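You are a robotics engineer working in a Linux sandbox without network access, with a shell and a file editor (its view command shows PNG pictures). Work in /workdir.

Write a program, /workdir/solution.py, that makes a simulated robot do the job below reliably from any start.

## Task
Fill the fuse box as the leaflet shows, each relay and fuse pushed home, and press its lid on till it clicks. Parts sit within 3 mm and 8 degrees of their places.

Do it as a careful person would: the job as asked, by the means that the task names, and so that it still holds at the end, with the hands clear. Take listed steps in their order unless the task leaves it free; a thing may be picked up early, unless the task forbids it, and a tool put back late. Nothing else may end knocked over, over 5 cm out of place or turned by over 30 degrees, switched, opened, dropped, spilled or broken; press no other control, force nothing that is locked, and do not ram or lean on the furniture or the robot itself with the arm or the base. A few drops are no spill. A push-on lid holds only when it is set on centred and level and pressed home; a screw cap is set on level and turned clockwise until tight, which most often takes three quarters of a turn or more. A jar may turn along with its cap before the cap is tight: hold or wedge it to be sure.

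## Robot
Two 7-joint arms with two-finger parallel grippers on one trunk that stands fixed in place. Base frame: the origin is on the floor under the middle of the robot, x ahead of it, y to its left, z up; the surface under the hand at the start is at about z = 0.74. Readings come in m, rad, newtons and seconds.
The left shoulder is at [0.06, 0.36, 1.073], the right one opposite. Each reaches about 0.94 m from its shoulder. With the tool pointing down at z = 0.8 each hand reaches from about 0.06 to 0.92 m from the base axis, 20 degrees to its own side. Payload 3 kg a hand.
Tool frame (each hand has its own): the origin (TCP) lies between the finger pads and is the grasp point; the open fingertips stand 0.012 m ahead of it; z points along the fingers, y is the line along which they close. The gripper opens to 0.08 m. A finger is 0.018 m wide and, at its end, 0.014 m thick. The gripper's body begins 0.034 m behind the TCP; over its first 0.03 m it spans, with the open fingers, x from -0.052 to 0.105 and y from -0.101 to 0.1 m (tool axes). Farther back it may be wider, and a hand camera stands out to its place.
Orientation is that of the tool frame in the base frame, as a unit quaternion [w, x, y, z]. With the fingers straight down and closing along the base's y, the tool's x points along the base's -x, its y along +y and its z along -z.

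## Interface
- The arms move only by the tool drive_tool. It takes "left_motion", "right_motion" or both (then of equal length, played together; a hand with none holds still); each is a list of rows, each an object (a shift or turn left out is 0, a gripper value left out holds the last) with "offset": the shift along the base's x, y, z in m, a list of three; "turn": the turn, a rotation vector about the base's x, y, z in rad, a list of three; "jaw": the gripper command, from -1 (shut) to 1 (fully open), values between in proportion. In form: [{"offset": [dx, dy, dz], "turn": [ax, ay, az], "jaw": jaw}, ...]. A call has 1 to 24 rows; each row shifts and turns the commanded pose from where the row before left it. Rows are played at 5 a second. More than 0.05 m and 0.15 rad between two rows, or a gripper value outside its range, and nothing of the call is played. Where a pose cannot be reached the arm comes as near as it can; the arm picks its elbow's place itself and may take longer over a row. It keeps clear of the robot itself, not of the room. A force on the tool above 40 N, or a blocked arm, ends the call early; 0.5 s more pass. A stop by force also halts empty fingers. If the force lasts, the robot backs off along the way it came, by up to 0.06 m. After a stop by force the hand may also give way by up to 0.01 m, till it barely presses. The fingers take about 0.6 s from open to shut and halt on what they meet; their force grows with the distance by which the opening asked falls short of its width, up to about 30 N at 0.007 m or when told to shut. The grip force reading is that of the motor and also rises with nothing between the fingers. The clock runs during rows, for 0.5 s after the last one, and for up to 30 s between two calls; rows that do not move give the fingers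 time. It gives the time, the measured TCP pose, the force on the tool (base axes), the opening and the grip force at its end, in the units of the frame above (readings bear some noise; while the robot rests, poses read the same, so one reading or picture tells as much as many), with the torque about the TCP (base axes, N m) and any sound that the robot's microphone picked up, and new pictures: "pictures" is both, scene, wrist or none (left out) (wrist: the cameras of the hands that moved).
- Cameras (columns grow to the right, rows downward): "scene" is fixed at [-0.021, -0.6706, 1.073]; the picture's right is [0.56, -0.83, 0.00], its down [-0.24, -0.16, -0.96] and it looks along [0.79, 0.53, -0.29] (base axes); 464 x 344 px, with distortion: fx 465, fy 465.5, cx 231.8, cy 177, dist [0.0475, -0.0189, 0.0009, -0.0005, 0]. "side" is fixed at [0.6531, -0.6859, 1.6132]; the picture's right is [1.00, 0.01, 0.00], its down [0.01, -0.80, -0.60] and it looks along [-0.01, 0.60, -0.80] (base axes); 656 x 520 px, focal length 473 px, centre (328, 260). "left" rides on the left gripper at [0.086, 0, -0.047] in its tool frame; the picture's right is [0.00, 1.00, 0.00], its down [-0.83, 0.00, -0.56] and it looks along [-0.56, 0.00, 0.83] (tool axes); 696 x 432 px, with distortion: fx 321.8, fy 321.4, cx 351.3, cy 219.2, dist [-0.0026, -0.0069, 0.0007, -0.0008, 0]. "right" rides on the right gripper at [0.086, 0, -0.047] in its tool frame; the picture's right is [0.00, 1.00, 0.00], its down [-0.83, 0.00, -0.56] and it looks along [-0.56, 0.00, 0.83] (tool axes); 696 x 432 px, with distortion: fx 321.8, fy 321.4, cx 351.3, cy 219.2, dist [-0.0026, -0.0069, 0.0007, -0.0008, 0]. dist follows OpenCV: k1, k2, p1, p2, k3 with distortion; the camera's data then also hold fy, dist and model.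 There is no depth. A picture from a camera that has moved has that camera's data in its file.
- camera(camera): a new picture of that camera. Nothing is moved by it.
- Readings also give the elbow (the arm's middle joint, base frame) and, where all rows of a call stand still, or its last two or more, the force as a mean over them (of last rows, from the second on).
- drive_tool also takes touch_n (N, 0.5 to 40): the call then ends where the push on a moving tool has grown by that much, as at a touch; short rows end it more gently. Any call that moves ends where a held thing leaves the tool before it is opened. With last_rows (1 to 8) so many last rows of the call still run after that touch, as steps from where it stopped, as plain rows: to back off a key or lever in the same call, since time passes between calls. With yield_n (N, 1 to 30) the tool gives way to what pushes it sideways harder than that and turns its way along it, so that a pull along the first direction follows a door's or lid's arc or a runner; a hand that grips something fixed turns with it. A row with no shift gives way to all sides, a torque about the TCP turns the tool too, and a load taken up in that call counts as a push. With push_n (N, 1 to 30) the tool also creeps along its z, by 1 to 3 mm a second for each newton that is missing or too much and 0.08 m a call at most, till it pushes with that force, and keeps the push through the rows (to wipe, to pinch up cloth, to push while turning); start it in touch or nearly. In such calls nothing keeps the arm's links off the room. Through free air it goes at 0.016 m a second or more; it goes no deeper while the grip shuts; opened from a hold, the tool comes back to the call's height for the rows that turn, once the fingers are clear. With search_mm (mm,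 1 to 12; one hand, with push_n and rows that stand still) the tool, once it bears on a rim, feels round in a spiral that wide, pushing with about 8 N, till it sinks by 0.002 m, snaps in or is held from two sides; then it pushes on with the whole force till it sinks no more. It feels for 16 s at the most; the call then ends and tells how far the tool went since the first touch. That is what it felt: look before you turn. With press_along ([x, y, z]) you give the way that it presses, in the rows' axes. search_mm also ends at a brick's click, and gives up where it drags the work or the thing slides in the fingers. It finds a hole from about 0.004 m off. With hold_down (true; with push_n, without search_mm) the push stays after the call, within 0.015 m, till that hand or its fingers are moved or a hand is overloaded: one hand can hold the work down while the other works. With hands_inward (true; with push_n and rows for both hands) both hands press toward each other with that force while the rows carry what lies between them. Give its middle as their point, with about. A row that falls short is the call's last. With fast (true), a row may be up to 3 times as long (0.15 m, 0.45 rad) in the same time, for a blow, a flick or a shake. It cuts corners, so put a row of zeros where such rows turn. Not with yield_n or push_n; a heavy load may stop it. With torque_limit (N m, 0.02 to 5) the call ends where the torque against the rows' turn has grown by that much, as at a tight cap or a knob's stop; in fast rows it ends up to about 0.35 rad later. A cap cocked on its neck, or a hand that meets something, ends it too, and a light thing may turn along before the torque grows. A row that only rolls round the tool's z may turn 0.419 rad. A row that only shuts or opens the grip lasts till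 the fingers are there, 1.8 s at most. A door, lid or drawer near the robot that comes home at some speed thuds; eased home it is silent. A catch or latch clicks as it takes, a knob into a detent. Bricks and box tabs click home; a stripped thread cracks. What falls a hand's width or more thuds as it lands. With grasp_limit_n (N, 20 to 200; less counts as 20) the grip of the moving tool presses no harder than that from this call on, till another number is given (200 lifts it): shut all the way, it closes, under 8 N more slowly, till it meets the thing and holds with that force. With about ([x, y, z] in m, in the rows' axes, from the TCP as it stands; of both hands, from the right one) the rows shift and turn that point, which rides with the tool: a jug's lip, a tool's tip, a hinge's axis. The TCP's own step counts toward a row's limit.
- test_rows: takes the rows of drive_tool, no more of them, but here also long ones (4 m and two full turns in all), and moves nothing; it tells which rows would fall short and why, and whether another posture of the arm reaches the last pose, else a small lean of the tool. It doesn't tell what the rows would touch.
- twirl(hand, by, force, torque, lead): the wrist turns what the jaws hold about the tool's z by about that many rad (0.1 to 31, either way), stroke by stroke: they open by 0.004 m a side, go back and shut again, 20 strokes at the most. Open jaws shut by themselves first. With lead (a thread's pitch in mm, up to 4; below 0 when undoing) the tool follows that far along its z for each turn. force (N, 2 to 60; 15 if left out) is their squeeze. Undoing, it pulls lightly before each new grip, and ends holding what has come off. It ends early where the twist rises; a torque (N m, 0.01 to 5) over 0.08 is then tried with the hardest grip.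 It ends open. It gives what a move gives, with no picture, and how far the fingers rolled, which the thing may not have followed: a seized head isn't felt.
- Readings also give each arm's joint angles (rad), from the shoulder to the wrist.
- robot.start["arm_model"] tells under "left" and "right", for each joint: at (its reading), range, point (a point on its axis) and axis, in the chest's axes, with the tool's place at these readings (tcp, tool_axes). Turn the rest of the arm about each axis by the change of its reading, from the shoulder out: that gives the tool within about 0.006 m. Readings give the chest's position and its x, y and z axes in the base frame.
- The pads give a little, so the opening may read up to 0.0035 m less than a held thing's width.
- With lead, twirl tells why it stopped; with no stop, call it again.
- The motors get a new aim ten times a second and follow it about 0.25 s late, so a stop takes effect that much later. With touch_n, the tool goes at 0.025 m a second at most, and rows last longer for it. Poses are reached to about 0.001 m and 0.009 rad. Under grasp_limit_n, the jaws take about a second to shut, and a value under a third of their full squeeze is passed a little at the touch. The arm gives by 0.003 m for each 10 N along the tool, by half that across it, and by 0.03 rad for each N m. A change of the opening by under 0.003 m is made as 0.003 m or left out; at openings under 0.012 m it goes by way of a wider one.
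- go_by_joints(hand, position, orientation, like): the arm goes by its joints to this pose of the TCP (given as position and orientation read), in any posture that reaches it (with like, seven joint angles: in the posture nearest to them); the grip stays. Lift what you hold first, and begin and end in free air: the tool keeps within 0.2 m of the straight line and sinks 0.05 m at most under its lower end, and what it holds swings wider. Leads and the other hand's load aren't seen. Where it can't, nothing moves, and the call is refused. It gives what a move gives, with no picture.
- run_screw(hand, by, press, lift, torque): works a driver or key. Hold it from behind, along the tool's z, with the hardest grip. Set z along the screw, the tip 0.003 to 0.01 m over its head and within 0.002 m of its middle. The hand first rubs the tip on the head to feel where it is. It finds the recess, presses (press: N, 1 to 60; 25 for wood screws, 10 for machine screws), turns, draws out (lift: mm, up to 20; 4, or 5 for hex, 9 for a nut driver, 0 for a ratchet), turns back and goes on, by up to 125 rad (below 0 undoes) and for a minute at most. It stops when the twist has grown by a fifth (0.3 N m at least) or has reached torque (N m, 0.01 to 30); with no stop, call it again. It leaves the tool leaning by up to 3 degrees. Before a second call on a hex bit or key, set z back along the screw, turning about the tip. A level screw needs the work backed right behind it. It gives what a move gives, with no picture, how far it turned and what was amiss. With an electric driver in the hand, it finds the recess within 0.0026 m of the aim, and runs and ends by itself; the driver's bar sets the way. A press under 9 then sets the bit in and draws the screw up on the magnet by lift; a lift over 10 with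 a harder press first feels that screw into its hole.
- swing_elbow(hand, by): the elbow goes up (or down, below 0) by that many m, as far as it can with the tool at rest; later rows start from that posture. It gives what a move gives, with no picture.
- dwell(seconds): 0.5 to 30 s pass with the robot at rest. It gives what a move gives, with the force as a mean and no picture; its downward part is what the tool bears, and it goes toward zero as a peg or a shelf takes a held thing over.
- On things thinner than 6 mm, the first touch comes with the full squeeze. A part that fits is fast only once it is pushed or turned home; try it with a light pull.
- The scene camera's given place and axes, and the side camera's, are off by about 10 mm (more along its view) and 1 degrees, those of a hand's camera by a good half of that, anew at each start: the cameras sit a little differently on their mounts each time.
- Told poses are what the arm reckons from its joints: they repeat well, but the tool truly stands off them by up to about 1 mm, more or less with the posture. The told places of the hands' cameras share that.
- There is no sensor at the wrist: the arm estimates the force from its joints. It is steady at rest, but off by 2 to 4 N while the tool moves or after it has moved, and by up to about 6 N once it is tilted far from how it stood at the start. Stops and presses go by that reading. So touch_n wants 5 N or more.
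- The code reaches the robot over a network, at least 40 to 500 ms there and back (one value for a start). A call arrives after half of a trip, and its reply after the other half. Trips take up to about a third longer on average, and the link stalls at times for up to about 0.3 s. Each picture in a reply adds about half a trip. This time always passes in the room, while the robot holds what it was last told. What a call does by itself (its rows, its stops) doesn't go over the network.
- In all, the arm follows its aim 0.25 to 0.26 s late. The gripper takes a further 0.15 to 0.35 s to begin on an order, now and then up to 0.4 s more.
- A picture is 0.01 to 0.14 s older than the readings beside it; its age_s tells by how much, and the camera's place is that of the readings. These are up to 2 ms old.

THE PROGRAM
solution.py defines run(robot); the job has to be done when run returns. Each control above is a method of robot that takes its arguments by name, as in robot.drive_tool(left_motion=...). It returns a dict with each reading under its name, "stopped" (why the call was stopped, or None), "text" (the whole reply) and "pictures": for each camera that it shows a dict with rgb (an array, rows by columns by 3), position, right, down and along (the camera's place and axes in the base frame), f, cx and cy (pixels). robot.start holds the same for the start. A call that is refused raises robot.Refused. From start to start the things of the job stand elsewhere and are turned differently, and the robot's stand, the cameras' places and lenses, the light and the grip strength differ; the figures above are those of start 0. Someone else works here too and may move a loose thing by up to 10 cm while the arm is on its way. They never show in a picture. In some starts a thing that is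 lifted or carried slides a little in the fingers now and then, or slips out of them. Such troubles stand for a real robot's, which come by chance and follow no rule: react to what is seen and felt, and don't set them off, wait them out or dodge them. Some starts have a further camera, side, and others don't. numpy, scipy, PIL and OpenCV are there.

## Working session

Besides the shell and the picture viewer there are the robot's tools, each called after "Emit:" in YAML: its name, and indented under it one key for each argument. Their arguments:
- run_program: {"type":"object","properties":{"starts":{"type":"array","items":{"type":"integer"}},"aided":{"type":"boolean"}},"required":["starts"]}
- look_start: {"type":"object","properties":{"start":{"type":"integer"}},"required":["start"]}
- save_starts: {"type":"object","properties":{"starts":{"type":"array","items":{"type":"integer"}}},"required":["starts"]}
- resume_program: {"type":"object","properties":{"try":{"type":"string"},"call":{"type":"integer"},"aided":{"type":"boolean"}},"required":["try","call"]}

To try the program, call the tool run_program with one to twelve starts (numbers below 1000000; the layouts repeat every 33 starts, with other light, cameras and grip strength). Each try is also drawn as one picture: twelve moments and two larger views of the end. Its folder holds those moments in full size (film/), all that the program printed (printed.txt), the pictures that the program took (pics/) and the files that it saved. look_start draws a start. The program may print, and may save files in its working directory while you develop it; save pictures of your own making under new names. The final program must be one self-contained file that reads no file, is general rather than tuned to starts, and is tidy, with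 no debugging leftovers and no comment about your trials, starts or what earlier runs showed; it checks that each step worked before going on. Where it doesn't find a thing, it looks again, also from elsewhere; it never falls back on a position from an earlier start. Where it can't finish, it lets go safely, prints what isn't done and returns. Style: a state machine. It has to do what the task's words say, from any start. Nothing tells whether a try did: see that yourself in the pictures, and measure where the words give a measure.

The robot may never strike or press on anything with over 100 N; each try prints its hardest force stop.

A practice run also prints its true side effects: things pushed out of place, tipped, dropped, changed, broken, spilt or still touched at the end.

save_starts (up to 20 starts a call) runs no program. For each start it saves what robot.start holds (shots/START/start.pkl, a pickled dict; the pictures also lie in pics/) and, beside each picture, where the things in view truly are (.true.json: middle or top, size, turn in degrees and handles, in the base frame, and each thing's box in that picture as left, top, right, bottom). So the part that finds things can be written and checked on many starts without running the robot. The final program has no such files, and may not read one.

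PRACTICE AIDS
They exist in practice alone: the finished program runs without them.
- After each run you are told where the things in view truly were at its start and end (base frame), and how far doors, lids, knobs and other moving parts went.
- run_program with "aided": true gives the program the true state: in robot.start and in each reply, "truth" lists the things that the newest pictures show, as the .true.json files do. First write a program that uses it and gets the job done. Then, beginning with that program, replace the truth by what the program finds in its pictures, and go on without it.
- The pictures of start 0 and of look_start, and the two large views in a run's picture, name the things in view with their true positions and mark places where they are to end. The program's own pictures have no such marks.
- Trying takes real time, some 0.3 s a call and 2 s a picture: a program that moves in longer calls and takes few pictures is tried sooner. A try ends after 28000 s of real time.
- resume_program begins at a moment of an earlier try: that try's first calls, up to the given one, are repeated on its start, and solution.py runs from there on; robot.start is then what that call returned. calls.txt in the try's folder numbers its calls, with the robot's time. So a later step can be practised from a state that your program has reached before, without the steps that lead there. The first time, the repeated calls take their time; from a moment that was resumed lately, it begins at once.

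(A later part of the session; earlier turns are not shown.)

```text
seated 18 snaps 19 clock 1953.5 real 2435 FOUND False [('blue', 'max', np.float64(1.0), [387, 59, 744], [1.0, 0.0, 0.0])]; DRAG car True [63.0 -17.0] [63.0 -16.0] 20; FOUND False [('pink', 'car', np.float64(0.96), [713, -168, 746], [1.0, 0.0, 0.0])]; DRAG max True [0.0 -20.0] [1.000 -19.0] 20; FOUND False [('green', 'max', np.float64(0.98), [732, -50, 744], [1.0, 0.0, 0.0])]; INT PICK 146 the held thing left the tool; ; FOUND False [('grey', 'squ', np.float64(0.81), [473, 233, 754], [1.0, 0.0, 0.0])]; FOUND False [('black', 'squ', np.float64(0.77), [389, 239, 754], [1.0, 0.0, 0.0])]; DRAG squ True [20.0 -0.0] [21.0 -0.0] 20; FOUND False [('grey', 'squ', np.float64(0.84), [749, 12, 754], [1.0, 0.0, 0.0])]; FOUND False [('grey', 'squ', np.float64(0.84), [396, -120, 754], [1.0, 0.0, 0.0])]; WOUND 282; FOUND False [('blue', 'nar', np.float64(0.9), [391, 180, 748], [0.0, 1.0, 0.0])]; FOUND False [('brown', 'nar', np.float64(0.92), [441, 300, 748], [0.0, 1.0, 0.0])]; FOUND False [('blue', 'nar', np.float64(0.9), [442, 239, 748], [0.0, 1.0, 0.0])]; FOUND False [('pink', 'car', np.float64(0.98), [394, -121, 746], [1.0, 0.0, 0.0])]; FOUND False [('green', 'car', np.float64(0.87), [418, -240, 746], [1.0, 0.0, 0.0])]; FOUND False [('yellow', 'car', np.float64(0.99), [441, -299, 746], [1.0, 0.0, 0.0])]; INT HAND_OVER 589 the hand is empty; FOUND False [('yellow', 'car', np.float64(0.87), [414, -115, 746], [1.0, 0.0, 0.0])]; FOUND False [('yellow', 'car', np.float64(0.93), [362, -59, 746], [1.0, 0.0, 0.0])]; INT PUT_DOWN 688 the held thing left the tool; ; FOUND False [('green', 'car', np.float64(0.9), [438, -242, 746], [1.0, 0.0, 0.0])]; FOUND False [('red', 'max', np.float64(1.03), [394, -114, 744], [1.0, 0.0, 0.0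])]; FOUND False [('green', 'max', np.float64(0.96), [391, -149, 744], [1.0, 0.0, 0.0])]; WOUND 829; WOUND 836; FOUND False [('green', 'max', np.float64(0.99), [395, -123, 744], [1.0, 0.0, 0.0])]; INT INSERT 968 the held thing left the tool; ; FOUND False [('orange', 'max', np.float64(1.0), [420, -97, 744], [1.0, 0.0, 0.0])]; INT INSERT 1001 the held thing left the tool; ; WOUND 1006; WOUND 1009; FOUND False [('orange', 'max', np.float64(1.0), [453, -43, 744], [1.0, 0.0, 0.0])]; WOUND 1012; WOUND 1015; WOUND 1023; WOUND 1029; WOUND 1032; FOUND False [('orange', 'max', np.float64(0.9), [390, -38, 744], [1.0, 0.0, 0.0])]; LID True [0.200 0.400 -1.300]

start 10: the program ran to its end; ended at 1995 s after 1093 calls; force stops 0; side effects: none; picture: runs/016_start10/film.png
truly, at the start (base frame, m): square relay middle [0.659, 0.331, 0.754], turned -114.0 degrees; square relay middle [0.801, 0.058, 0.754], turned -78.0 degrees; square relay middle [0.836, -0.137, 0.754], turned 51.0 degrees; square relay middle [0.496, 0.043, 0.754], turned 94.0 degrees; narrow relay middle [0.516, 0.248, 0.748], turned -48.0 degrees; narrow relay middle [0.653, 0.103, 0.75], turned -104.0 degrees; narrow relay middle [0.818, 0.229, 0.748], turned 62.0 degrees; cartridge fuse middle [0.583, -0.139, 0.746], turned -58.0 degrees; cartridge fuse middle [0.546, 0.0, 0.746], turned -100.0 degrees; cartridge fuse middle [0.597, -0.352, 0.746], turned 122.0 degrees; cartridge fuse middle [0.69, -0.491, 0.746], turned 56.0 degrees; cartridge fuse middle [0.599, -0.406, 0.746], turned 127.0 degrees; maxi fuse middle [0.49, -0.092, 0.744], turned -62.0 degrees; maxi fuse middle [0.664, -0.199, 0.749], turned -90.0 degrees; maxi fuse middle [0.765, -0.415, 0.744], turned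 -113.0 degrees; maxi fuse middle [0.825, -0.021, 0.744], turned -53.0 degrees
truly, at the end (base frame, m): square relay middle [0.729, 0.03, 0.798], turned -180.0 degrees; square relay middle [0.728, -0.132, 0.798], turned 179.0 degrees; square relay middle [0.729, -0.078, 0.798], turned 180.0 degrees; square relay middle [0.729, -0.024, 0.798], turned -180.0 degrees; narrow relay middle [0.685, 0.044, 0.798], turned 0.0 degrees; narrow relay middle [0.685, 0.015, 0.798], turned 179.0 degrees; narrow relay middle [0.685, -0.014, 0.798], turned 0.0 degrees; cartridge fuse middle [0.685, -0.047, 0.796], turned 180.0 degrees; cartridge fuse middle [0.684, -0.147, 0.796], turned -180.0 degrees; cartridge fuse middle [0.685, -0.097, 0.795], turned 180.0 degrees; cartridge fuse middle [0.684, -0.122, 0.795], turned -180.0 degrees; cartridge fuse middle [0.685, -0.072, 0.795], turned 180.0 degrees; maxi fuse middle [0.641, 0.039, 0.794], turned 180.0 degrees; maxi fuse middle [0.641, 0.004, 0.794], turned 180.0 degrees; maxi fuse middle [0.641, -0.033, 0.794], turned 180.0 degrees; maxi fuse middle [0.641, -0.069, 0.794], turned 180.0 degrees
Not done: the lid is not on
seated 18 snaps 18 clock 1995.0 real 2441 DRAG max True [-20.0 -35.0] [-20.0 -32.0] 26; FOUND False [('blue', 'max', np.float64(0.99), [798, -52, 747], [1.0, 0.1, -0.0])]; DRAG max True [-1.000 -45.0] [-1.000 -44.0] 21; FOUND False [('blue', 'max', np.float64(1.01), [799, -93, 747], [1.0, 0.0, 0.0])]; FOUND False [('blue', 'max', np.float64(1.0), [495, -184, 745], [1.0, 0.0, 0.0])]; FOUND False [('black', 'squ', np.float64(0.72), [488, 27, 755], [1.0, 0.0, 0.0])]; DRAG squ True [10.0 17.0] [10.0 17.0] 21; FOUND False [('grey', 'squ', np.float64(0.82), [811, 82, 755], [1.0, 0.0, 0.0])]; FOUND False [('grey',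 'squ', np.float64(0.76), [490, 151, 755], [1.0, 0.0, 0.0])]; WOUND 303; WOUND 317; WOUND 324; WOUND 330; WOUND 333; WOUND 336; FOUND False [('brown', 'nar', np.float64(0.83), [490, 94, 748], [0.0, 1.0, 0.0])]; FOUND False [('pink', 'car', np.float64(0.98), [489, -267, 747], [1.0, 0.0, 0.0])]; FOUND False [('pink', 'car', np.float64(0.98), [490, -301, 747], [1.0, 0.0, 0.0])]; FOUND False [('green', 'car', np.float64(0.83), [494, 3, 747], [1.0, 0.0, 0.0])]; SLID 599; NOHAND 599; FOUND False [('green', 'car', np.float64(0.85), [490, -9, 747], [1.0, 0.0, 0.0])]; WOUND 695; FOUND False [('yellow', 'max', np.float64(0.99), [489, -95, 745], [1.0, 0.0, 0.0])]; FOUND False [('green', 'max', np.float64(0.95), [491, -300, 745], [1.0, 0.0, 0.0])]; FOUND False [('orange', 'max', np.float64(0.94), [494, -305, 745], [1.0, 0.0, 0.0])]; DRAG None True [-60.0 7.0] [-56.0 8.0] 21; DRAG None True [-11.0 -28.0] [-9.0 -25.0] 22; DRAG None True [-11.0 -28.0] [-10.0 -26.0] 22; DRAG None True [-5.0 30.0] [-4.0 28.0] 22; DRAG None True [-5.0 30.0] [-4.0 28.0] 22; DRAG None True [-5.0 30.0] [-5.0 29.0] 22; WOUND 981; DRAG None True [-3.0 -30.0] [-2.0 -26.0] 22; DRAG None True [-3.0 -30.0] [-2.0 -27.0] 22; DRAG None True [-6.0 29.0] [-6.0 28.0] 22; DRAG None True [-3.0 -60.0] [-4.0 -58.0] 22; DRAG None True [-8.0 29.0] [-8.0 28.0] 22; WOUND 1053

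start 7: the program ran to its end; ended at 1898 s after 980 calls; force stops 0; side effects: none; picture: runs/016_start7/film.png
truly, at the start (base frame, m): square relay middle [0.714, 0.296, 0.754], turned 91.0 degrees; square relay middle [0.747, 0.136, 0.754], turned 57.0 degrees; square relay middle [0.468, 0.365, 0.754], turned 15.0 degrees; square relay middle [0.715, 0.207, 0.754], turned 114.0 degrees; narrow relay middle [0.711, 0.446, 0.748], turned -116.0 degrees; narrow relay middle [0.741, 0.004, 0.748], turned -118.0 degrees; narrow relay middle [0.472, 0.164, 0.748], turned -91.0 degrees; cartridge fuse middle [0.745, -0.047, 0.746], turned -126.0 degrees; cartridge fuse middle [0.487, -0.252, 0.746], turned -86.0 degrees; cartridge fuse middle [0.698, -0.01, 0.747], turned -11.0 degrees; cartridge fuse middle [0.513, -0.103, 0.746], turned -159.0 degrees; cartridge fuse middle [0.554, -0.321, 0.747], turned -68.0 degrees; maxi fuse middle [0.659, -0.383, 0.744], turned 34.0 degrees; maxi fuse middle [0.637, -0.103, 0.749], turned -113.0 degrees; maxi fuse middle [0.415, -0.129, 0.744], turned 24.0 degrees; maxi fuse middle [0.425, 0.056, 0.744], turned -36.0 degrees
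truly, at the end (base frame, m): square relay middle [0.63, 0.023, 0.798], turned -180.0 degrees; square relay middle [0.63, -0.031, 0.798], turned 180.0 degrees; square relay middle [0.629, 0.131, 0.798], turned -180.0 degrees; square relay middle [0.63, 0.077, 0.798], turned 180.0 degrees; narrow relay middle [0.585, 0.086, 0.798], turned 180.0 degrees; narrow relay middle [0.586, 0.116, 0.798], turned -180.0 degrees; narrow relay middle [0.585, 0.145, 0.798], turned 0.0 degrees; cartridge fuse middle [0.585, 0.054, 0.795], turned -180.0 degrees; cartridge fuse middle [0.586, 0.029, 0.795], turned -180.0 degrees; cartridge fuse middle [0.585, 0.003, 0.796], turned 0.0 degrees; cartridge fuse middle [0.586, -0.021, 0.795], turned -180.0 degrees; cartridge fuse middle [0.586, -0.046, 0.796], turned 180.0 degrees; maxi fuse middle [0.541, 0.14, 0.794], turned 0.0 degrees; maxi fuse middle [0.541, 0.103, 0.794], turned -180.0 degrees; maxi fuse middle [0.541, 0.067, 0.794], turned -180.0 degrees; maxi fuse middle [0.542, 0.032, 0.794], turned -180.0 degrees
All parts are pushed home and the lid is on.
seated 18 snaps 19 clock 1897.5 real 2363 FOUND False [('grey', 'squ', np.float64(0.78), [392, 144, 755], [1.0, 0.0, 0.0])]; FOUND False [('black', 'squ', np.float64(0.75), [414, 234, 755], [1.0, 0.0, 0.0])]; FOUND False [('grey', 'squ', np.float64(0.8), [390, 119, 755], [1.0, 0.0, 0.0])]; WOUND 255; FOUND False [('brown', 'nar', np.float64(0.89), [385, -59, 749], [0.0, 1.0, 0.0])]; FOUND False [('blue', 'nar', np.float64(0.9), [412, 246, 749], [0.0, 1.0, 0.0])]; FOUND False [('pink', 'car', np.float64(0.98), [397, -56, 747], [1.0, 0.0, 0.0])]; FOUND False [('yellow', 'car', np.float64(0.91), [392, -25, 748], [0.0, 1.0, 0.0])]; WOUND 499; FOUND False [('pink', 'car', np.float64(0.97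), [394, -56, 747], [1.0, 0.0, 0.0])]; FOUND False [('green', 'car', np.float64(0.85), [440, -210, 748], [0.0, 1.0, 0.0])]; WOUND 606; INT PUT_DOWN 627 the held thing left the tool; ; WOUND 631; FOUND False [('red', 'max', np.float64(1.02), [484, -163, 745], [1.0, 0.0, 0.0])]; INT PICK 645 the held thing left the tool; ; FOUND False [('red', 'max', np.float64(0.97), [492, -122, 745], [1.0, 0.0, 0.0])]; FOUND False [('yellow', 'max', np.float64(0.99), [391, -60, 745], [1.0, 0.0, 0.0])]; INT INSERT 729 the held thing left the tool; ; FOUND False [('yellow', 'max', np.float64(0.88), [477, 4, 748], [1.0, -0.0, -0.0])]; WOUND 754; FOUND False [('yellow', 'max', np.float64(1.0), [391, -1, 745], [1.0, 0.0, 0.0])]; INT PICK 765 the held thing left the tool; ; FOUND False [('yellow', 'max', np.float64(1.02), [426, -33, 745], [1.0, 0.0, 0.0])]; LID True [0.400 0.400 -0.200]

start 8: the program ran to its end; ended at 1918 s after 1008 calls; force stops 0; side effects: none; picture: runs/016_start8/film.png
truly, at the start (base frame, m): square relay middle [0.796, 0.249, 0.754], turned 171.0 degrees; square relay middle [0.792, 0.145, 0.754], turned 139.0 degrees; square relay middle [0.468, 0.18, 0.754], turned 70.0 degrees; square relay middle [0.585, 0.54, 0.754], turned -53.0 degrees; narrow relay middle [0.719, 0.49, 0.748], turned 128.0 degrees; narrow relay middle [0.583, 0.252, 0.752], turned -126.0 degrees; narrow relay middle [0.444, 0.242, 0.748], turned 43.0 degrees; cartridge fuse middle [0.624, -0.337, 0.746], turned -142.0 degrees; cartridge fuse middle [0.723, -0.265, 0.746], turned -18.0 degrees; cartridge fuse middle [0.682, -0.055, 0.747], turned -90.0 degrees; cartridge fuse middle [0.54, -0.105, 0.746], turned 9.0 degrees; cartridge fuse middle [0.735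, -0.069, 0.746], turned 37.0 degrees; maxi fuse middle [0.501, -0.019, 0.744], turned 161.0 degrees; maxi fuse middle [0.478, -0.137, 0.744], turned -53.0 degrees; maxi fuse middle [0.627, -0.059, 0.748], turned 90.0 degrees; maxi fuse middle [0.785, 0.005, 0.744], turned 21.0 degrees
truly, at the end (base frame, m): square relay middle [0.679, 0.18, 0.798], turned -180.0 degrees; square relay middle [0.679, 0.018, 0.798], turned 180.0 degrees; square relay middle [0.679, 0.072, 0.798], turned -180.0 degrees; square relay middle [0.679, 0.126, 0.798], turned 180.0 degrees; narrow relay middle [0.635, 0.137, 0.798], turned 0.0 degrees; narrow relay middle [0.635, 0.165, 0.798], turned -180.0 degrees; narrow relay middle [0.635, 0.194, 0.798], turned -180.0 degrees; cartridge fuse middle [0.635, 0.028, 0.796], turned -179.0 degrees; cartridge fuse middle [0.635, 0.078, 0.796], turned -180.0 degrees; cartridge fuse middle [0.635, 0.053, 0.796], turned 0.0 degrees; cartridge fuse middle [0.635, 0.103, 0.796], turned -180.0 degrees; cartridge fuse middle [0.635, 0.003, 0.796], turned -180.0 degrees; maxi fuse middle [0.591, 0.189, 0.794], turned -180.0 degrees; maxi fuse middle [0.591, 0.153, 0.794], turned -180.0 degrees; maxi fuse middle [0.591, 0.045, 0.794], turned -180.0 degrees; maxi fuse middle [0.591, 0.081, 0.794], turned -180.0 degrees
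All parts are pushed home and the lid is on.
seated 18 snaps 19 clock 1917.5 real 2429 FOUND False [('black', 'squ', np.float64(0.75), [415, 118, 755], [1.0, 0.0, 0.0])]; INT PUT_DOWN 106 the held thing left the tool; ; FOUND False [('grey', 'squ', np.float64(0.81), [545, 564, 753], [0.0, 0.0, -1.0])]; FOUND False [('grey', 'squ', np.float64(0.78), [419, 108, 755], [1.0, 0.0, 0.0])]; FOUND False [('grey', 'squ', np.float64(0.83), [440, 149, 755], [1.0, 0.0, 0.0])]; FOUND False [('blue', 'nar', np.float64(0.94), [442, 240, 748], [0.0, 1.0, 0.0])]; WOUND 290; FOUND False [('brown', 'nar', np.float64(0.9), [436, 243, 748], [0.0, 1.0, 0.0])]; INT PUT_DOWN 357 the held thing left the tool; ; WOUND 361; FOUND False [('blue', 'nar', np.float64(0.91), [442, 299, 748], [0.0, 1.0, 0.0])]; EMPTY 374; FOUND False [('blue', 'nar', np.float64(0.87), [459, 359, 748], [0.0, 1.0, 0.0])]; SLID 456; NOHAND 456; FOUND False [('green', 'car', np.float64(0.86), [415, 11, 747], [1.0, 0.0, 0.0])]; FOUND False [('yellow', 'car', np.float64(0.95), [445, -61, 747], [1.0, 0.0, 0.0])]; WOUND 539; FOUND False [('pink', 'car', np.float64(0.96), [468, -296, 747], [1.0, 0.0, 0.0])]; DRAG car True [20.0 0.0] [20.0 0.0] 20; FOUND False [('green', 'car', np.float64(0.82), [755, -71, 747], [1.0, 0.0, 0.0])]; FOUND False [('green', 'car', np.float64(0.83), [437, -64, 747], [1.0, 0.0, 0.0])]; FOUND False [('blue', 'max', np.float64(1.0), [444, -89, 745], [1.0, 0.0, 0.0])]; FOUND False [('green', 'max', np.float64(0.92), [441, -59, 745], [1.0, 0.0, 0.0])]; FOUND False [('orange', 'max', np.float64(0.91), [444, -62, 745], [1.0, 0.0, 0.0])]; DRAG None True [-21.0 21.0] [-20.0 21.0] 21; DRAG None True [-21.0 22.0] [-20.0 21.0] 21; DRAG None True [-14.0 26.0] [-13.0 24.0] 22; LID True [-0.700 0.100 -3.3]

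start 13: the program ran to its end; ended at 1799 s after 1031 calls; force stops 0; side effects: none; picture: runs/016_start13/film.png
truly, at the start (base frame, m): square relay middle [0.713, 0.213, 0.754], turned 52.0 degrees; square relay middle [0.431, 0.033, 0.754], turned -16.0 degrees; square relay middle [0.448, 0.094, 0.754], turned 171.0 degrees; square relay middle [0.685, 0.124, 0.754], turned -171.0 degrees; narrow relay middle [0.721, 0.033, 0.748], turned 62.0 degrees; narrow relay middle [0.617, 0.335, 0.748], turned -122.0 degrees; narrow relay middle [0.742, 0.092, 0.748], turned -153.0 degrees; cartridge fuse middle [0.593, -0.469, 0.746], turned 139.0 degrees; cartridge fuse middle [0.477, -0.45, 0.746], turned 35.0 degrees; cartridge fuse middle [0.39, -0.265, 0.746], turned -33.0 degrees; cartridge fuse middle [0.796, -0.184, 0.746], turned 7.0 degrees; cartridge fuse middle [0.41, -0.158, 0.746], turned 36.0 degrees; maxi fuse middle [0.515, -0.198, 0.747], turned -94.0 degrees; maxi fuse middle [0.754, -0.262, 0.744], turned 100.0 degrees; maxi fuse middle [0.562, -0.201, 0.749], turned 92.0 degrees; maxi fuse middle [0.734, -0.082, 0.744], turned -105.0 degrees
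truly, at the end (base frame, m): square relay middle [0.629, 0.031, 0.798], turned 180.0 degrees; square relay middle [0.629, -0.023, 0.798], turned -180.0 degrees; square relay middle [0.629, -0.077, 0.798], turned -180.0 degrees; square relay middle [0.629, -0.131, 0.798], turned 180.0 degrees; narrow relay middle [0.585, 0.045, 0.798], turned 0.0 degrees; narrow relay middle [0.585, 0.016, 0.798], turned 180.0 degrees; narrow relay middle [0.585, -0.013, 0.798], turned 180.0 degrees; cartridge fuse middle [0.585, -0.121, 0.796], turned -180.0 degrees; cartridge fuse middle [0.585, -0.146, 0.795], turned 0.0 degrees; cartridge fuse middle [0.585, -0.096, 0.795], turned 180.0 degrees; cartridge fuse middle [0.585, -0.046, 0.796], turned 180.0 degrees; cartridge fuse middle [0.585, -0.071, 0.796], turned 180.0 degrees; maxi fuse middle [0.541, 0.04, 0.794], turned 180.0 degrees; maxi fuse middle [0.541, 0.004, 0.794], turned 180.0 degrees; maxi fuse middle [0.541, -0.032, 0.794], turned 0.0 degrees; maxi fuse middle [0.541, -0.068, 0.794], turned 180.0 degrees
All parts are pushed home and the lid is on.
seated 18 snaps 19 clock 1799.1 real 2252 FOUND False [('red', 'max', np.float64(1.02), [440, -210, 744], [1.0, 0.0, 0.0])]; INT PICK 140 the held thing left the tool; ; FOUND False [('black', 'squ', np.float64(0.74), [431, 100, 754], [1.0, 0.0, 0.0])]; FOUND False [('blue', 'nar', np.float64(0.94), [388, 29, 748], [0.0, 1.0, 0.0])]; WOUND 254; FOUND False [('brown', 'nar', np.float64(0.89), [389, 240, 748], [0.0, 1.0, 0.0])]; INT HAND_OVER 291 the held thing left the tool; ; FOUND False [('brown', 'nar', np.float64(0.71), [416, 216, 752], [0.0, 0.0, -1.0])]; FOUND False [('brown', 'nar', np.float64(0.89), [385, 184, 748], [0.0, 1.0, 0.0])]; FOUND False [('brown', 'nar',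 np.float64(0.87), [390, 151, 748], [0.0, 1.0, 0.0])]; FOUND False [('blue', 'nar', np.float64(0.92), [387, 95, 748], [0.0, 1.0, 0.0])]; FOUND False [('pink', 'car', np.float64(0.94), [391, -91, 746], [1.0, 0.0, 0.0])]; FOUND False [('yellow', 'car', np.float64(0.96), [365, -241, 746], [1.0, 0.0, 0.0])]; INT INSERT 550 the held thing left the tool; ; FOUND False [('yellow', 'car', np.float64(0.92), [431, -2, 747], [0.0, 1.0, 0.0])]; FOUND False [('yellow', 'car', np.float64(0.96), [390, 0, 747], [0.0, 1.0, 0.0])]; INT PICK 617 the held thing left the tool; ; FOUND False [('pink', 'car', np.float64(0.98), [612, -484, 746], [1.0, 0.0, 0.0])]; FOUND False [('pink', 'car', np.float64(0.97), [389, -271, 746], [1.0, 0.0, 0.0])]; FOUND False [('green', 'car', np.float64(0.82), [440, -299, 746], [1.0, 0.0, 0.0])]; INT INSERT 716 the held thing left the tool; ; FOUND False [('green', 'car', np.float64(0.85), [397, 29, 747], [0.0, 1.0, 0.0])]; FOUND False [('blue', 'max', np.float64(1.0), [393, -84, 744], [1.0, 0.0, 0.0])]; FOUND False [('green', 'max', np.float64(0.95), [390, -183, 744], [1.0, 0.0, 0.0])]; WOUND 921; LID True [0.100 0.600 -2.2]

start 14: the program ran to its end; ended at 1646 s after 915 calls; force stops 0; side effects: none; picture: runs/016_start14/film.png
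truly, at the start (base frame, m): square relay middle [0.748, 0.244, 0.754], turned -72.0 degrees; square relay middle [0.768, 0.322, 0.754], turned -149.0 degrees; square relay middle [0.749, 0.169, 0.754], turned 95.0 degrees; square relay middle [0.428, 0.371, 0.754], turned -75.0 degrees; narrow relay middle [0.702, 0.353, 0.748], turned 134.0 degrees; narrow relay middle [0.679, 0.227, 0.748], turned 20.0 degrees; narrow relay middle [0.457, 0.216, 0.748], turned 66.0 degrees; cartridge fuse middle [0.727, -0.325, 0.746], turned -112.0 degrees; cartridge fuse middle [0.515, -0.174, 0.746], turned 72.0 degrees; cartridge fuse middle [0.341, -0.299, 0.746], turned 11.0 degrees; cartridge fuse middle [0.84, -0.15, 0.746], turned -90.0 degrees; cartridge fuse middle [0.691, -0.044, 0.746], turned -111.0 degrees; maxi fuse middle [0.728, -0.113, 0.744], turned -74.0 degrees; maxi fuse middle [0.458, -0.222, 0.744], turned -105.0 degrees; maxi fuse middle [0.759, -0.027, 0.744], turned 50.0 degrees; maxi fuse middle [0.54, -0.396, 0.744], turned -44.0 degrees
truly, at the end (base frame, m): square relay middle [0.629, -0.028, 0.798], turned 180.0 degrees; square relay middle [0.628, 0.026, 0.798], turned 180.0 degrees; square relay middle [0.629, 0.08, 0.798], turned 180.0 degrees; square relay middle [0.629, -0.082, 0.798], turned 180.0 degrees; narrow relay middle [0.584, 0.036, 0.798], turned 0.0 degrees; narrow relay middle [0.584, 0.065, 0.798], turned 0.0 degrees; narrow relay middle [0.584, 0.095, 0.798], turned -1.0 degrees; cartridge fuse middle [0.584, 0.003, 0.796], turned 180.0 degrees; cartridge fuse middle [0.584, -0.022, 0.796], turned -180.0 degrees; cartridge fuse middle [0.584, -0.046, 0.796], turned 180.0 degrees; cartridge fuse middle [0.584, -0.072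, 0.795], turned 180.0 degrees; cartridge fuse middle [0.584, -0.096, 0.796], turned -179.0 degrees; maxi fuse middle [0.54, 0.089, 0.794], turned 180.0 degrees; maxi fuse middle [0.54, 0.053, 0.794], turned 180.0 degrees; maxi fuse middle [0.54, -0.055, 0.794], turned 180.0 degrees; maxi fuse middle [0.54, -0.019, 0.794], turned 180.0 degrees
All parts are pushed home and the lid is on.
seated 18 snaps 19 clock 1646.2 real 2144 DRAG car True [-17.0 10.0] [-16.0 9.0] 20; FOUND False [('green', 'car', np.float64(0.82), [497, -167, 749], [1.0, 0.1, 0.0])]; DRAG car True [-20.0 -35.0] [-20.0 -32.0] 24; FOUND False [('pink', 'car', np.float64(0.94), [819, -181, 746], [1.0, 0.0, 0.0])]; FOUND False [('black', 'squ', np.float64(0.7), [388, 176, 754], [1.0, 0.0, 0.0])]; FOUND False [('black', 'squ', np.float64(0.74), [387, 185, 754], [1.0, 0.0, 0.0])]; FOUND False [('grey', 'squ', np.float64(0.74), [391, 180, 754], [1.0, 0.0, 0.0])]; WOUND 232; WOUND 240; FOUND False [('brown', 'nar', np.float64(0.84), [391, 175, 748], [0.0, 1.0, 0.0])]; FOUND False [('yellow', 'car', np.float64(0.94), [391, -242, 746], [1.0, 0.0, 0.0])]; FOUND False [('pink', 'car', np.float64(0.96), [393, -180, 746], [1.0, 0.0, 0.0])]; FOUND False [('green', 'car', np.float64(0.84), [392, 34, 746], [1.0, 0.0, 0.0])]; FOUND False [('red', 'max', np.float64(0.98), [389, -174, 745], [1.0, 0.0, 0.0])]; FOUND False [('blue', 'max', np.float64(0.9), [415, -271, 745], [1.0, 0.0, 0.0])]; WOUND 762; WOUND 771; FOUND False [('green', 'max', np.float64(0.86), [390, -31, 745], [1.0, 0.0, 0.0])]; FOUND False [('orange', 'max', np.float64(0.91), [388, -117, 745], [1.0, 0.0, 0.0])]; LID True [-1.400 -0.200 -1.000]

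start 15: the program ran to its end; ended at 1763 s after 878 calls; force stops 0; side effects: none; picture: runs/016_start15/film.png
truly, at the start (base frame, m): square relay middle [0.719, 0.188, 0.754], turned -168.0 degrees; square relay middle [0.611, 0.202, 0.76], turned 90.0 degrees; square relay middle [0.598, 0.41, 0.757], turned 124.0 degrees; square relay middle [0.733, 0.048, 0.754], turned -170.0 degrees; narrow relay middle [0.487, 0.387, 0.748], turned -10.0 degrees; narrow relay middle [0.441, 0.168, 0.748], turned -58.0 degrees; narrow relay middle [0.707, 0.244, 0.748], turned 95.0 degrees; cartridge fuse middle [0.376, 0.005, 0.746], turned 25.0 degrees; cartridge fuse middle [0.436, -0.244, 0.746], turned -6.0 degrees; cartridge fuse middle [0.417, 0.005, 0.746], turned -78.0 degrees; cartridge fuse middle [0.703, -0.272, 0.746], turned 2.0 degrees; cartridge fuse middle [0.673, -0.373, 0.746], turned 92.0 degrees; maxi fuse middle [0.745, -0.372, 0.744], turned 68.0 degrees; maxi fuse middle [0.671, -0.104, 0.748], turned -34.0 degrees; maxi fuse middle [0.735, 0.124, 0.744], turned -123.0 degrees; maxi fuse middle [0.556, -0.346, 0.744], turned -57.0 degrees
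truly, at the end (base frame, m): square relay middle [0.628, 0.13, 0.798], turned 180.0 degrees; square relay middle [0.628, -0.032, 0.798], turned 180.0 degrees; square relay middle [0.628, 0.022, 0.798], turned -180.0 degrees; square relay middle [0.628, 0.076, 0.798], turned 180.0 degrees; narrow relay middle [0.584, 0.144, 0.798], turned 0.0 degrees; narrow relay middle [0.584, 0.115, 0.798], turned -1.0 degrees; narrow relay middle [0.584, 0.086, 0.798], turned 0.0 degrees; cartridge fuse middle [0.584, 0.053, 0.796], turned 180.0 degrees; cartridge fuse middle [0.584, -0.046, 0.796], turned -180.0 degrees; cartridge fuse middle [0.584, 0.003, 0.796], turned 180.0 degrees; cartridge fuse middle [0.584, -0.022, 0.796], turned 180.0 degrees; cartridge fuse middle [0.584, 0.028, 0.796], turned -180.0 degrees; maxi fuse middle [0.54, 0.139, 0.794], turned 180.0 degrees; maxi fuse middle [0.54, 0.103, 0.794], turned 180.0 degrees; maxi fuse middle [0.54, 0.067, 0.794], turned 180.0 degrees; maxi fuse middle [0.54, 0.031, 0.794], turned 180.0 degrees
All parts are pushed home and the lid is on.
seated 18 snaps 19 clock 1762.5 real 2363 DRAG max True [10.0 -17.0] [10.0 -17.0] 20; FOUND False [('yellow', 'max', np.float64(0.94), [679, -125, 746], [1.0, -0.1, -0.1])]; FOUND False [('black', 'squ', np.float64(0.78), [415, 240, 754], [1.0, 0.0, 0.0])]; FOUND False [('grey', 'squ', np.float64(0.81), [391, 120, 754], [1.0, 0.0, 0.0])]; FOUND False [('brown', 'nar', np.float64(0.85), [390, 178, 748], [0.0, 1.0, 0.0])]; WOUND 428; WOUND 431; FOUND False [('yellow', 'car', np.float64(0.92), [391, 1, 746], [1.0, 0.0, 0.0])]; WOUND 434; WOUND 437; FOUND False [('red', 'max', np.float64(0.93), [446, -303, 745], [1.0, 0.0, 0.0])]; FOUND False [('yellow', 'max', np.float64(0.89), [385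, -116, 745], [1.0, 0.0, 0.0])]; FOUND False [('green', 'max', np.float64(0.93), [388, 115, 745], [1.0, 0.0, 0.0])]; WOUND 662; WOUND 671; FOUND False [('blue', 'max', np.float64(0.9), [443, -301, 745], [1.0, 0.0, 0.0])]; WOUND 714; WOUND 761; FOUND False [('green', 'max', np.float64(0.78), [397, -64, 745], [1.0, 0.0, 0.0])]; LID True [-0.800 -0.200 -1.300]

start 16: the program ran to its end; ended at 1581 s after 905 calls; force stops 0; side effects: none; picture: runs/016_start16/film.png
truly, at the start (base frame, m): square relay middle [0.791, 0.204, 0.754], turned -152.0 degrees; square relay middle [0.398, 0.291, 0.754], turned -178.0 degrees; square relay middle [0.802, 0.027, 0.754], turned -27.0 degrees; square relay middle [0.518, -0.04, 0.754], turned -89.0 degrees; narrow relay middle [0.601, 0.358, 0.75], turned -88.0 degrees; narrow relay middle [0.715, 0.364, 0.748], turned 136.0 degrees; narrow relay middle [0.637, 0.148, 0.751], turned -179.0 degrees; cartridge fuse middle [0.418, -0.239, 0.746], turned 151.0 degrees; cartridge fuse middle [0.618, -0.148, 0.747], turned -108.0 degrees; cartridge fuse middle [0.757, -0.044, 0.746], turned 90.0 degrees; cartridge fuse middle [0.758, -0.146, 0.746], turned 102.0 degrees; cartridge fuse middle [0.453, -0.155, 0.746], turned -91.0 degrees; maxi fuse middle [0.629, -0.389, 0.744], turned -8.0 degrees; maxi fuse middle [0.623, -0.357, 0.747], turned -90.0 degrees; maxi fuse middle [0.829, -0.183, 0.744], turned 42.0 degrees; maxi fuse middle [0.455, -0.059, 0.744], turned 178.0 degrees
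truly, at the end (base frame, m): square relay middle [0.679, 0.081, 0.798], turned 180.0 degrees; square relay middle [0.679, 0.027, 0.798], turned -180.0 degrees; square relay middle [0.679, -0.027, 0.798], turned 180.0 degrees; square relay middle [0.679, -0.081, 0.798], turned 180.0 degrees; narrow relay middle [0.635, 0.037, 0.798], turned 180.0 degrees; narrow relay middle [0.635, 0.066, 0.798], turned 0.0 degrees; narrow relay middle [0.635, 0.095, 0.798], turned 180.0 degrees; cartridge fuse middle [0.635, 0.004, 0.795], turned 180.0 degrees; cartridge fuse middle [0.635, -0.096, 0.796], turned 0.0 degrees; cartridge fuse middle [0.635, -0.046, 0.796], turned -180.0 degrees; cartridge fuse middle [0.635, -0.071, 0.795], turned -180.0 degrees; cartridge fuse middle [0.635, -0.021, 0.796], turned 180.0 degrees; maxi fuse middle [0.591, 0.09, 0.794], turned -180.0 degrees; maxi fuse middle [0.591, 0.054, 0.794], turned -180.0 degrees; maxi fuse middle [0.591, -0.054, 0.794], turned -180.0 degrees; maxi fuse middle [0.591, -0.019, 0.794], turned -180.0 degrees
All parts are pushed home and the lid is on.
seated 18 snaps 19 clock 1580.7 real 2009 DRAG car True [-95.0 0.0] [-94.0 1.000] 20; FOUND False [('green', 'car', np.float64(0.82), [519, -149, 748], [1.0, 0.0, -0.1])]; FOUND False [('grey', 'squ', np.float64(0.77), [438, 298, 754], [1.0, 0.0, 0.0])]; FOUND False [('black', 'squ', np.float64(0.71), [441, 122, 754], [1.0, 0.0, 0.0])]; FOUND False [('grey', 'squ', np.float64(0.79), [416, -1, 754], [1.0, 0.0, 0.0])]; FOUND False [('blue', 'nar', np.float64(0.85), [440, 148, 748], [0.0, 1.0, 0.0])]; WOUND 296; FOUND False [('brown', 'nar', np.float64(0.81), [440, 299, 748], [0.0, 1.0, 0.0])]; FOUND False [('blue', 'nar', np.float64(0.83), [441, 245, 748], [0.0, 1.0,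 0.0])]; FOUND False [('yellow', 'car', np.float64(0.88), [439, -124, 746], [1.0, 0.0, 0.0])]; FOUND False [('red', 'max', np.float64(0.97), [465, -300, 745], [1.0, 0.0, 0.0])]; FOUND False [('yellow', 'max', np.float64(0.99), [437, -299, 745], [1.0, 0.0, 0.0])]; FOUND False [('green', 'max', np.float64(0.87), [441, -179, 745], [1.0, 0.0, 0.0])]; FOUND False [('orange', 'max', np.float64(0.88), [438, -302, 745], [1.0, 0.0, 0.0])]; WOUND 824; LID True [-0.900 0.100 -1.6]

start 17: the program ran to its end; ended at 1811 s after 1055 calls; force stops 0; side effects: none; picture: runs/016_start17/film.png
truly, at the start (base frame, m): square relay middle [0.611, 0.225, 0.754], turned 93.0 degrees; square relay middle [0.774, 0.223, 0.758], turned -52.0 degrees; square relay middle [0.836, 0.219, 0.754], turned 6.0 degrees; square relay middle [0.417, 0.133, 0.754], turned -13.0 degrees; narrow relay middle [0.581, 0.168, 0.75], turned -112.0 degrees; narrow relay middle [0.502, 0.197, 0.748], turned -16.0 degrees; narrow relay middle [0.816, 0.163, 0.748], turned 102.0 degrees; cartridge fuse middle [0.794, -0.135, 0.746], turned 93.0 degrees; cartridge fuse middle [0.636, -0.101, 0.75], turned -90.0 degrees; cartridge fuse middle [0.548, 0.098, 0.746], turned 24.0 degrees; cartridge fuse middle [0.861, -0.089, 0.746], turned 53.0 degrees; cartridge fuse middle [0.532, -0.222, 0.746], turned 49.0 degrees; maxi fuse middle [0.845, 0.042, 0.744], turned 142.0 degrees; maxi fuse middle [0.828, 0.109, 0.744], turned -90.0 degrees; maxi fuse middle [0.604, -0.226, 0.744], turned 60.0 degrees; maxi fuse middle [0.62, -0.301, 0.747], turned -180.0 degrees
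truly, at the end (base frame, m): square relay middle [0.729, 0.023, 0.798], turned 180.0 degrees; square relay middle [0.729, -0.031, 0.798], turned 180.0 degrees; square relay middle [0.729, 0.131, 0.798], turned 180.0 degrees; square relay middle [0.729, 0.077, 0.798], turned 180.0 degrees; narrow relay middle [0.685, 0.145, 0.798], turned 180.0 degrees; narrow relay middle [0.685, 0.116, 0.798], turned 0.0 degrees; narrow relay middle [0.685, 0.087, 0.798], turned 0.0 degrees; cartridge fuse middle [0.685, 0.054, 0.795], turned 180.0 degrees; cartridge fuse middle [0.685, -0.046, 0.795], turned 180.0 degrees; cartridge fuse middle [0.685, 0.004, 0.795], turned 180.0 degrees; cartridge fuse middle [0.685, -0.021, 0.796], turned 180.0 degrees; cartridge fuse middle [0.685, 0.029, 0.795], turned 180.0 degrees; maxi fuse middle [0.641, 0.14, 0.794], turned 180.0 degrees; maxi fuse middle [0.641, 0.104, 0.794], turned 180.0 degrees; maxi fuse middle [0.641, 0.068, 0.794], turned 180.0 degrees; maxi fuse middle [0.641, 0.032, 0.794], turned 180.0 degrees
All parts are pushed home and the lid is on.
seated 18 snaps 19 clock 1810.7 real 2373 DRAG car True [-39.0 -10.0] [-37.0 -10.0] 24; FOUND False [('pink', 'car', np.float64(0.78), [817, -104, 746], [1.0, 0.0, 0.0])]; DRAG car True [-11.0 22.0] [-10.0 22.0] 21; FOUND False [('pink', 'car', np.float64(0.86), [807, -83, 745], [1.0, -0.2, 0.0])]; DRAG max True [-35.0 20.0] [-33.0 19.0] 26; FOUND False [('yellow', 'max', np.float64(0.96), [793, 137, 747], [1.0, 0.0, 0.0])]; DRAG max True [0.0 -20.0] [1.000 -20.0] 20; FOUND False [('yellow', 'max', np.float64(0.96), [793, 114, 746], [1.0, 0.0, 0.0])]; FOUND False [('yellow', 'max', np.float64(0.98), [489, 66, 744], [1.0, 0.0, 0.0])]; FOUND False [('black', 'squ', np.float64(0.68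), [489, -28, 754], [1.0, 0.0, 0.0])]; FOUND False [('black', 'squ', np.float64(0.71), [490, 270, 754], [1.0, 0.0, 0.0])]; FOUND False [('grey', 'squ', np.float64(0.74), [489, 273, 754], [1.0, 0.0, 0.0])]; FOUND False [('blue', 'nar', np.float64(0.83), [439, 151, 748], [0.0, 1.0, 0.0])]; FOUND False [('blue', 'nar', np.float64(0.83), [487, 149, 748], [0.0, 1.0, 0.0])]; UNSEEN 455; FOUND False [('pink', 'car', np.float64(0.9), [794, -140, 746], [1.0, 0.0, 0.0])]; FOUND False [('pink', 'car', np.float64(0.83), [490, -150, 746], [1.0, 0.0, 0.0])]; FOUND False [('pink', 'car', np.float64(0.85), [491, -121, 746], [1.0, 0.0, 0.0])]; FOUND False [('green', 'car', np.float64(0.74), [489, -89, 746], [1.0, 0.0, 0.0])]; FOUND False [('red', 'max', np.float64(0.85), [491, -32, 744], [1.0, 0.0, 0.0])]; FOUND False [('green', 'max', np.float64(0.77), [487, -239, 744], [1.0, 0.0, 0.0])]; FOUND False [('blue', 'max', np.float64(0.87), [491, -300, 744], [1.0, 0.0, 0.0])]; FOUND False [('green', 'max', np.float64(0.8), [497, -298, 744], [1.0, 0.0, 0.0])]; FOUND False []; FOUND True [('orange', 'max', np.float64(0.78), [491, -241, 744], [1.0, 0.0, 0.0])]; LID True [-0.300 0.700 4.2]

start 18: the program ran to its end; ended at 2132 s after 1076 calls; force stops 0; side effects: none; picture: runs/016_start18/film.png
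truly, at the start (base frame, m): square relay middle [0.781, 0.144, 0.754], turned 109.0 degrees; square relay middle [0.718, 0.299, 0.754], turned -178.0 degrees; square relay middle [0.545, 0.035, 0.754], turned -47.0 degrees; square relay middle [0.578, 0.093, 0.754], turned -1.0 degrees; narrow relay middle [0.786, 0.269, 0.748], turned 1.0 degrees; narrow relay middle [0.8, 0.076, 0.748], turned 32.0 degrees; narrow relay middle [0.666, 0.045, 0.755], turned -142.0 degrees; cartridge fuse middle [0.528, -0.205, 0.746], turned 155.0 degrees; cartridge fuse middle [0.811, -0.122, 0.746], turned -81.0 degrees; cartridge fuse middle [0.572, -0.298, 0.746], turned -123.0 degrees; cartridge fuse middle [0.708, -0.252, 0.747], turned -89.0 degrees; cartridge fuse middle [0.574, -0.138, 0.746], turned -87.0 degrees; maxi fuse middle [0.453, -0.17, 0.744], turned -3.0 degrees; maxi fuse middle [0.843, -0.179, 0.744], turned -132.0 degrees; maxi fuse middle [0.508, -0.451, 0.744], turned 147.0 degrees; maxi fuse middle [0.565, -0.352, 0.744], turned 170.0 degrees
truly, at the end (base frame, m): square relay middle [0.729, -0.128, 0.798], turned 180.0 degrees; square relay middle [0.729, -0.182, 0.798], turned 180.0 degrees; square relay middle [0.729, -0.02, 0.798], turned 180.0 degrees; square relay middle [0.729, -0.074, 0.798], turned 180.0 degrees; narrow relay middle [0.685, -0.006, 0.798], turned 0.0 degrees; narrow relay middle [0.685, -0.035, 0.798], turned -1.0 degrees; narrow relay middle [0.685, -0.064, 0.798], turned -180.0 degrees; cartridge fuse middle [0.685, -0.097, 0.795], turned -180.0 degrees; cartridge fuse middle [0.685, -0.122, 0.795], turned 180.0 degrees; cartridge fuse middle [0.685, -0.147, 0.796], turned 180.0 degrees; cartridge fuse middle [0.685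, -0.172, 0.796], turned 0.0 degrees; cartridge fuse middle [0.685, -0.197, 0.795], turned 180.0 degrees; maxi fuse middle [0.641, -0.011, 0.794], turned 0.0 degrees; maxi fuse middle [0.641, -0.047, 0.794], turned 180.0 degrees; maxi fuse middle [0.641, -0.083, 0.794], turned 180.0 degrees; maxi fuse middle [0.641, -0.119, 0.794], turned 0.0 degrees
All parts are pushed home and the lid is on.
seated 18 snaps 19 clock 2131.8 real 2533 FOUND False [('green', 'car', np.float64(0.88), [494, -85, 746], [1.0, 0.0, 0.0])]; INT PICK 141 the held thing left the tool; ; FOUND False [('black', 'squ', np.float64(0.77), [779, 134, 752], [1.0, -0.1, 0.0])]; INT PICK 159 the held thing left the tool; ; FOUND False [('black', 'squ', np.float64(0.78), [790, 139, 754], [1.0, 0.0, 0.0])]; INT PICK 175 the held thing left the tool; ; FOUND False [('black', 'squ', np.float64(0.77), [791, 142, 754], [1.0, 0.0, 0.0])]; FOUND False [('black', 'squ', np.float64(0.76), [492, 144, 754], [1.0, 0.0, 0.0])]; INT PICK 212 the held thing left the tool; ; FOUND False [('black', 'squ', np.float64(0.77), [512, 190, 754], [1.0, 0.0, 0.0])]; FOUND False [('grey', 'squ', np.float64(0.82), [494, 296, 754], [1.0, 0.0, 0.0])]; FOUND False [('blue', 'nar', np.float64(0.91), [490, 264, 748], [0.0, 1.0, 0.0])]; WOUND 346; FOUND False [('brown', 'nar', np.float64(0.9), [494, 86, 748], [0.0, 1.0, 0.0])]; FOUND False [('blue', 'nar', np.float64(0.9), [491, 63, 748], [0.0, 1.0, 0.0])]; FOUND False [('yellow', 'car', np.float64(0.98), [492, -240, 746], [1.0, 0.0, 0.0])]; FOUND False [('pink', 'car', np.float64(0.96), [488, -238, 747], [0.0, 1.0, 0.0])]; FOUND False [('green', 'car', np.float64(0.85), [489, -241, 746], [1.0, 0.0, 0.0])]; INT HAND_OVER 686 the held thing left the tool; ; FOUND False [('red', 'max', np.float64(1.04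), [499, -61, 745], [1.0, 0.0, 0.0])]; FOUND False [('yellow', 'max', np.float64(1.03), [497, -175, 745], [1.0, 0.0, 0.0])]; INT INSERT 797 the held thing left the tool; ; FOUND False [('green', 'max', np.float64(0.94), [484, -80, 745], [1.0, 0.0, 0.0])]; INT HAND_OVER 845 the held thing left the tool; ; FOUND False [('blue', 'max', np.float64(1.01), [506, -205, 745], [1.0, 0.0, 0.0])]; FOUND False [('orange', 'max', np.float64(0.97), [489, -240, 745], [1.0, 0.0, 0.0])]; INT HAND_OVER 948 the held thing left the tool; ; FOUND False [('orange', 'max', np.float64(0.92), [531, 131, 745], [1.0, 0.0, 0.0])]; DRAG None True [-11.0 28.0] [-10.0 27.0] 22; DRAG None True [-11.0 28.0] [-10.0 26.0] 22; WOUND 1029; LID True [-0.100 -0.800 2.6]
```

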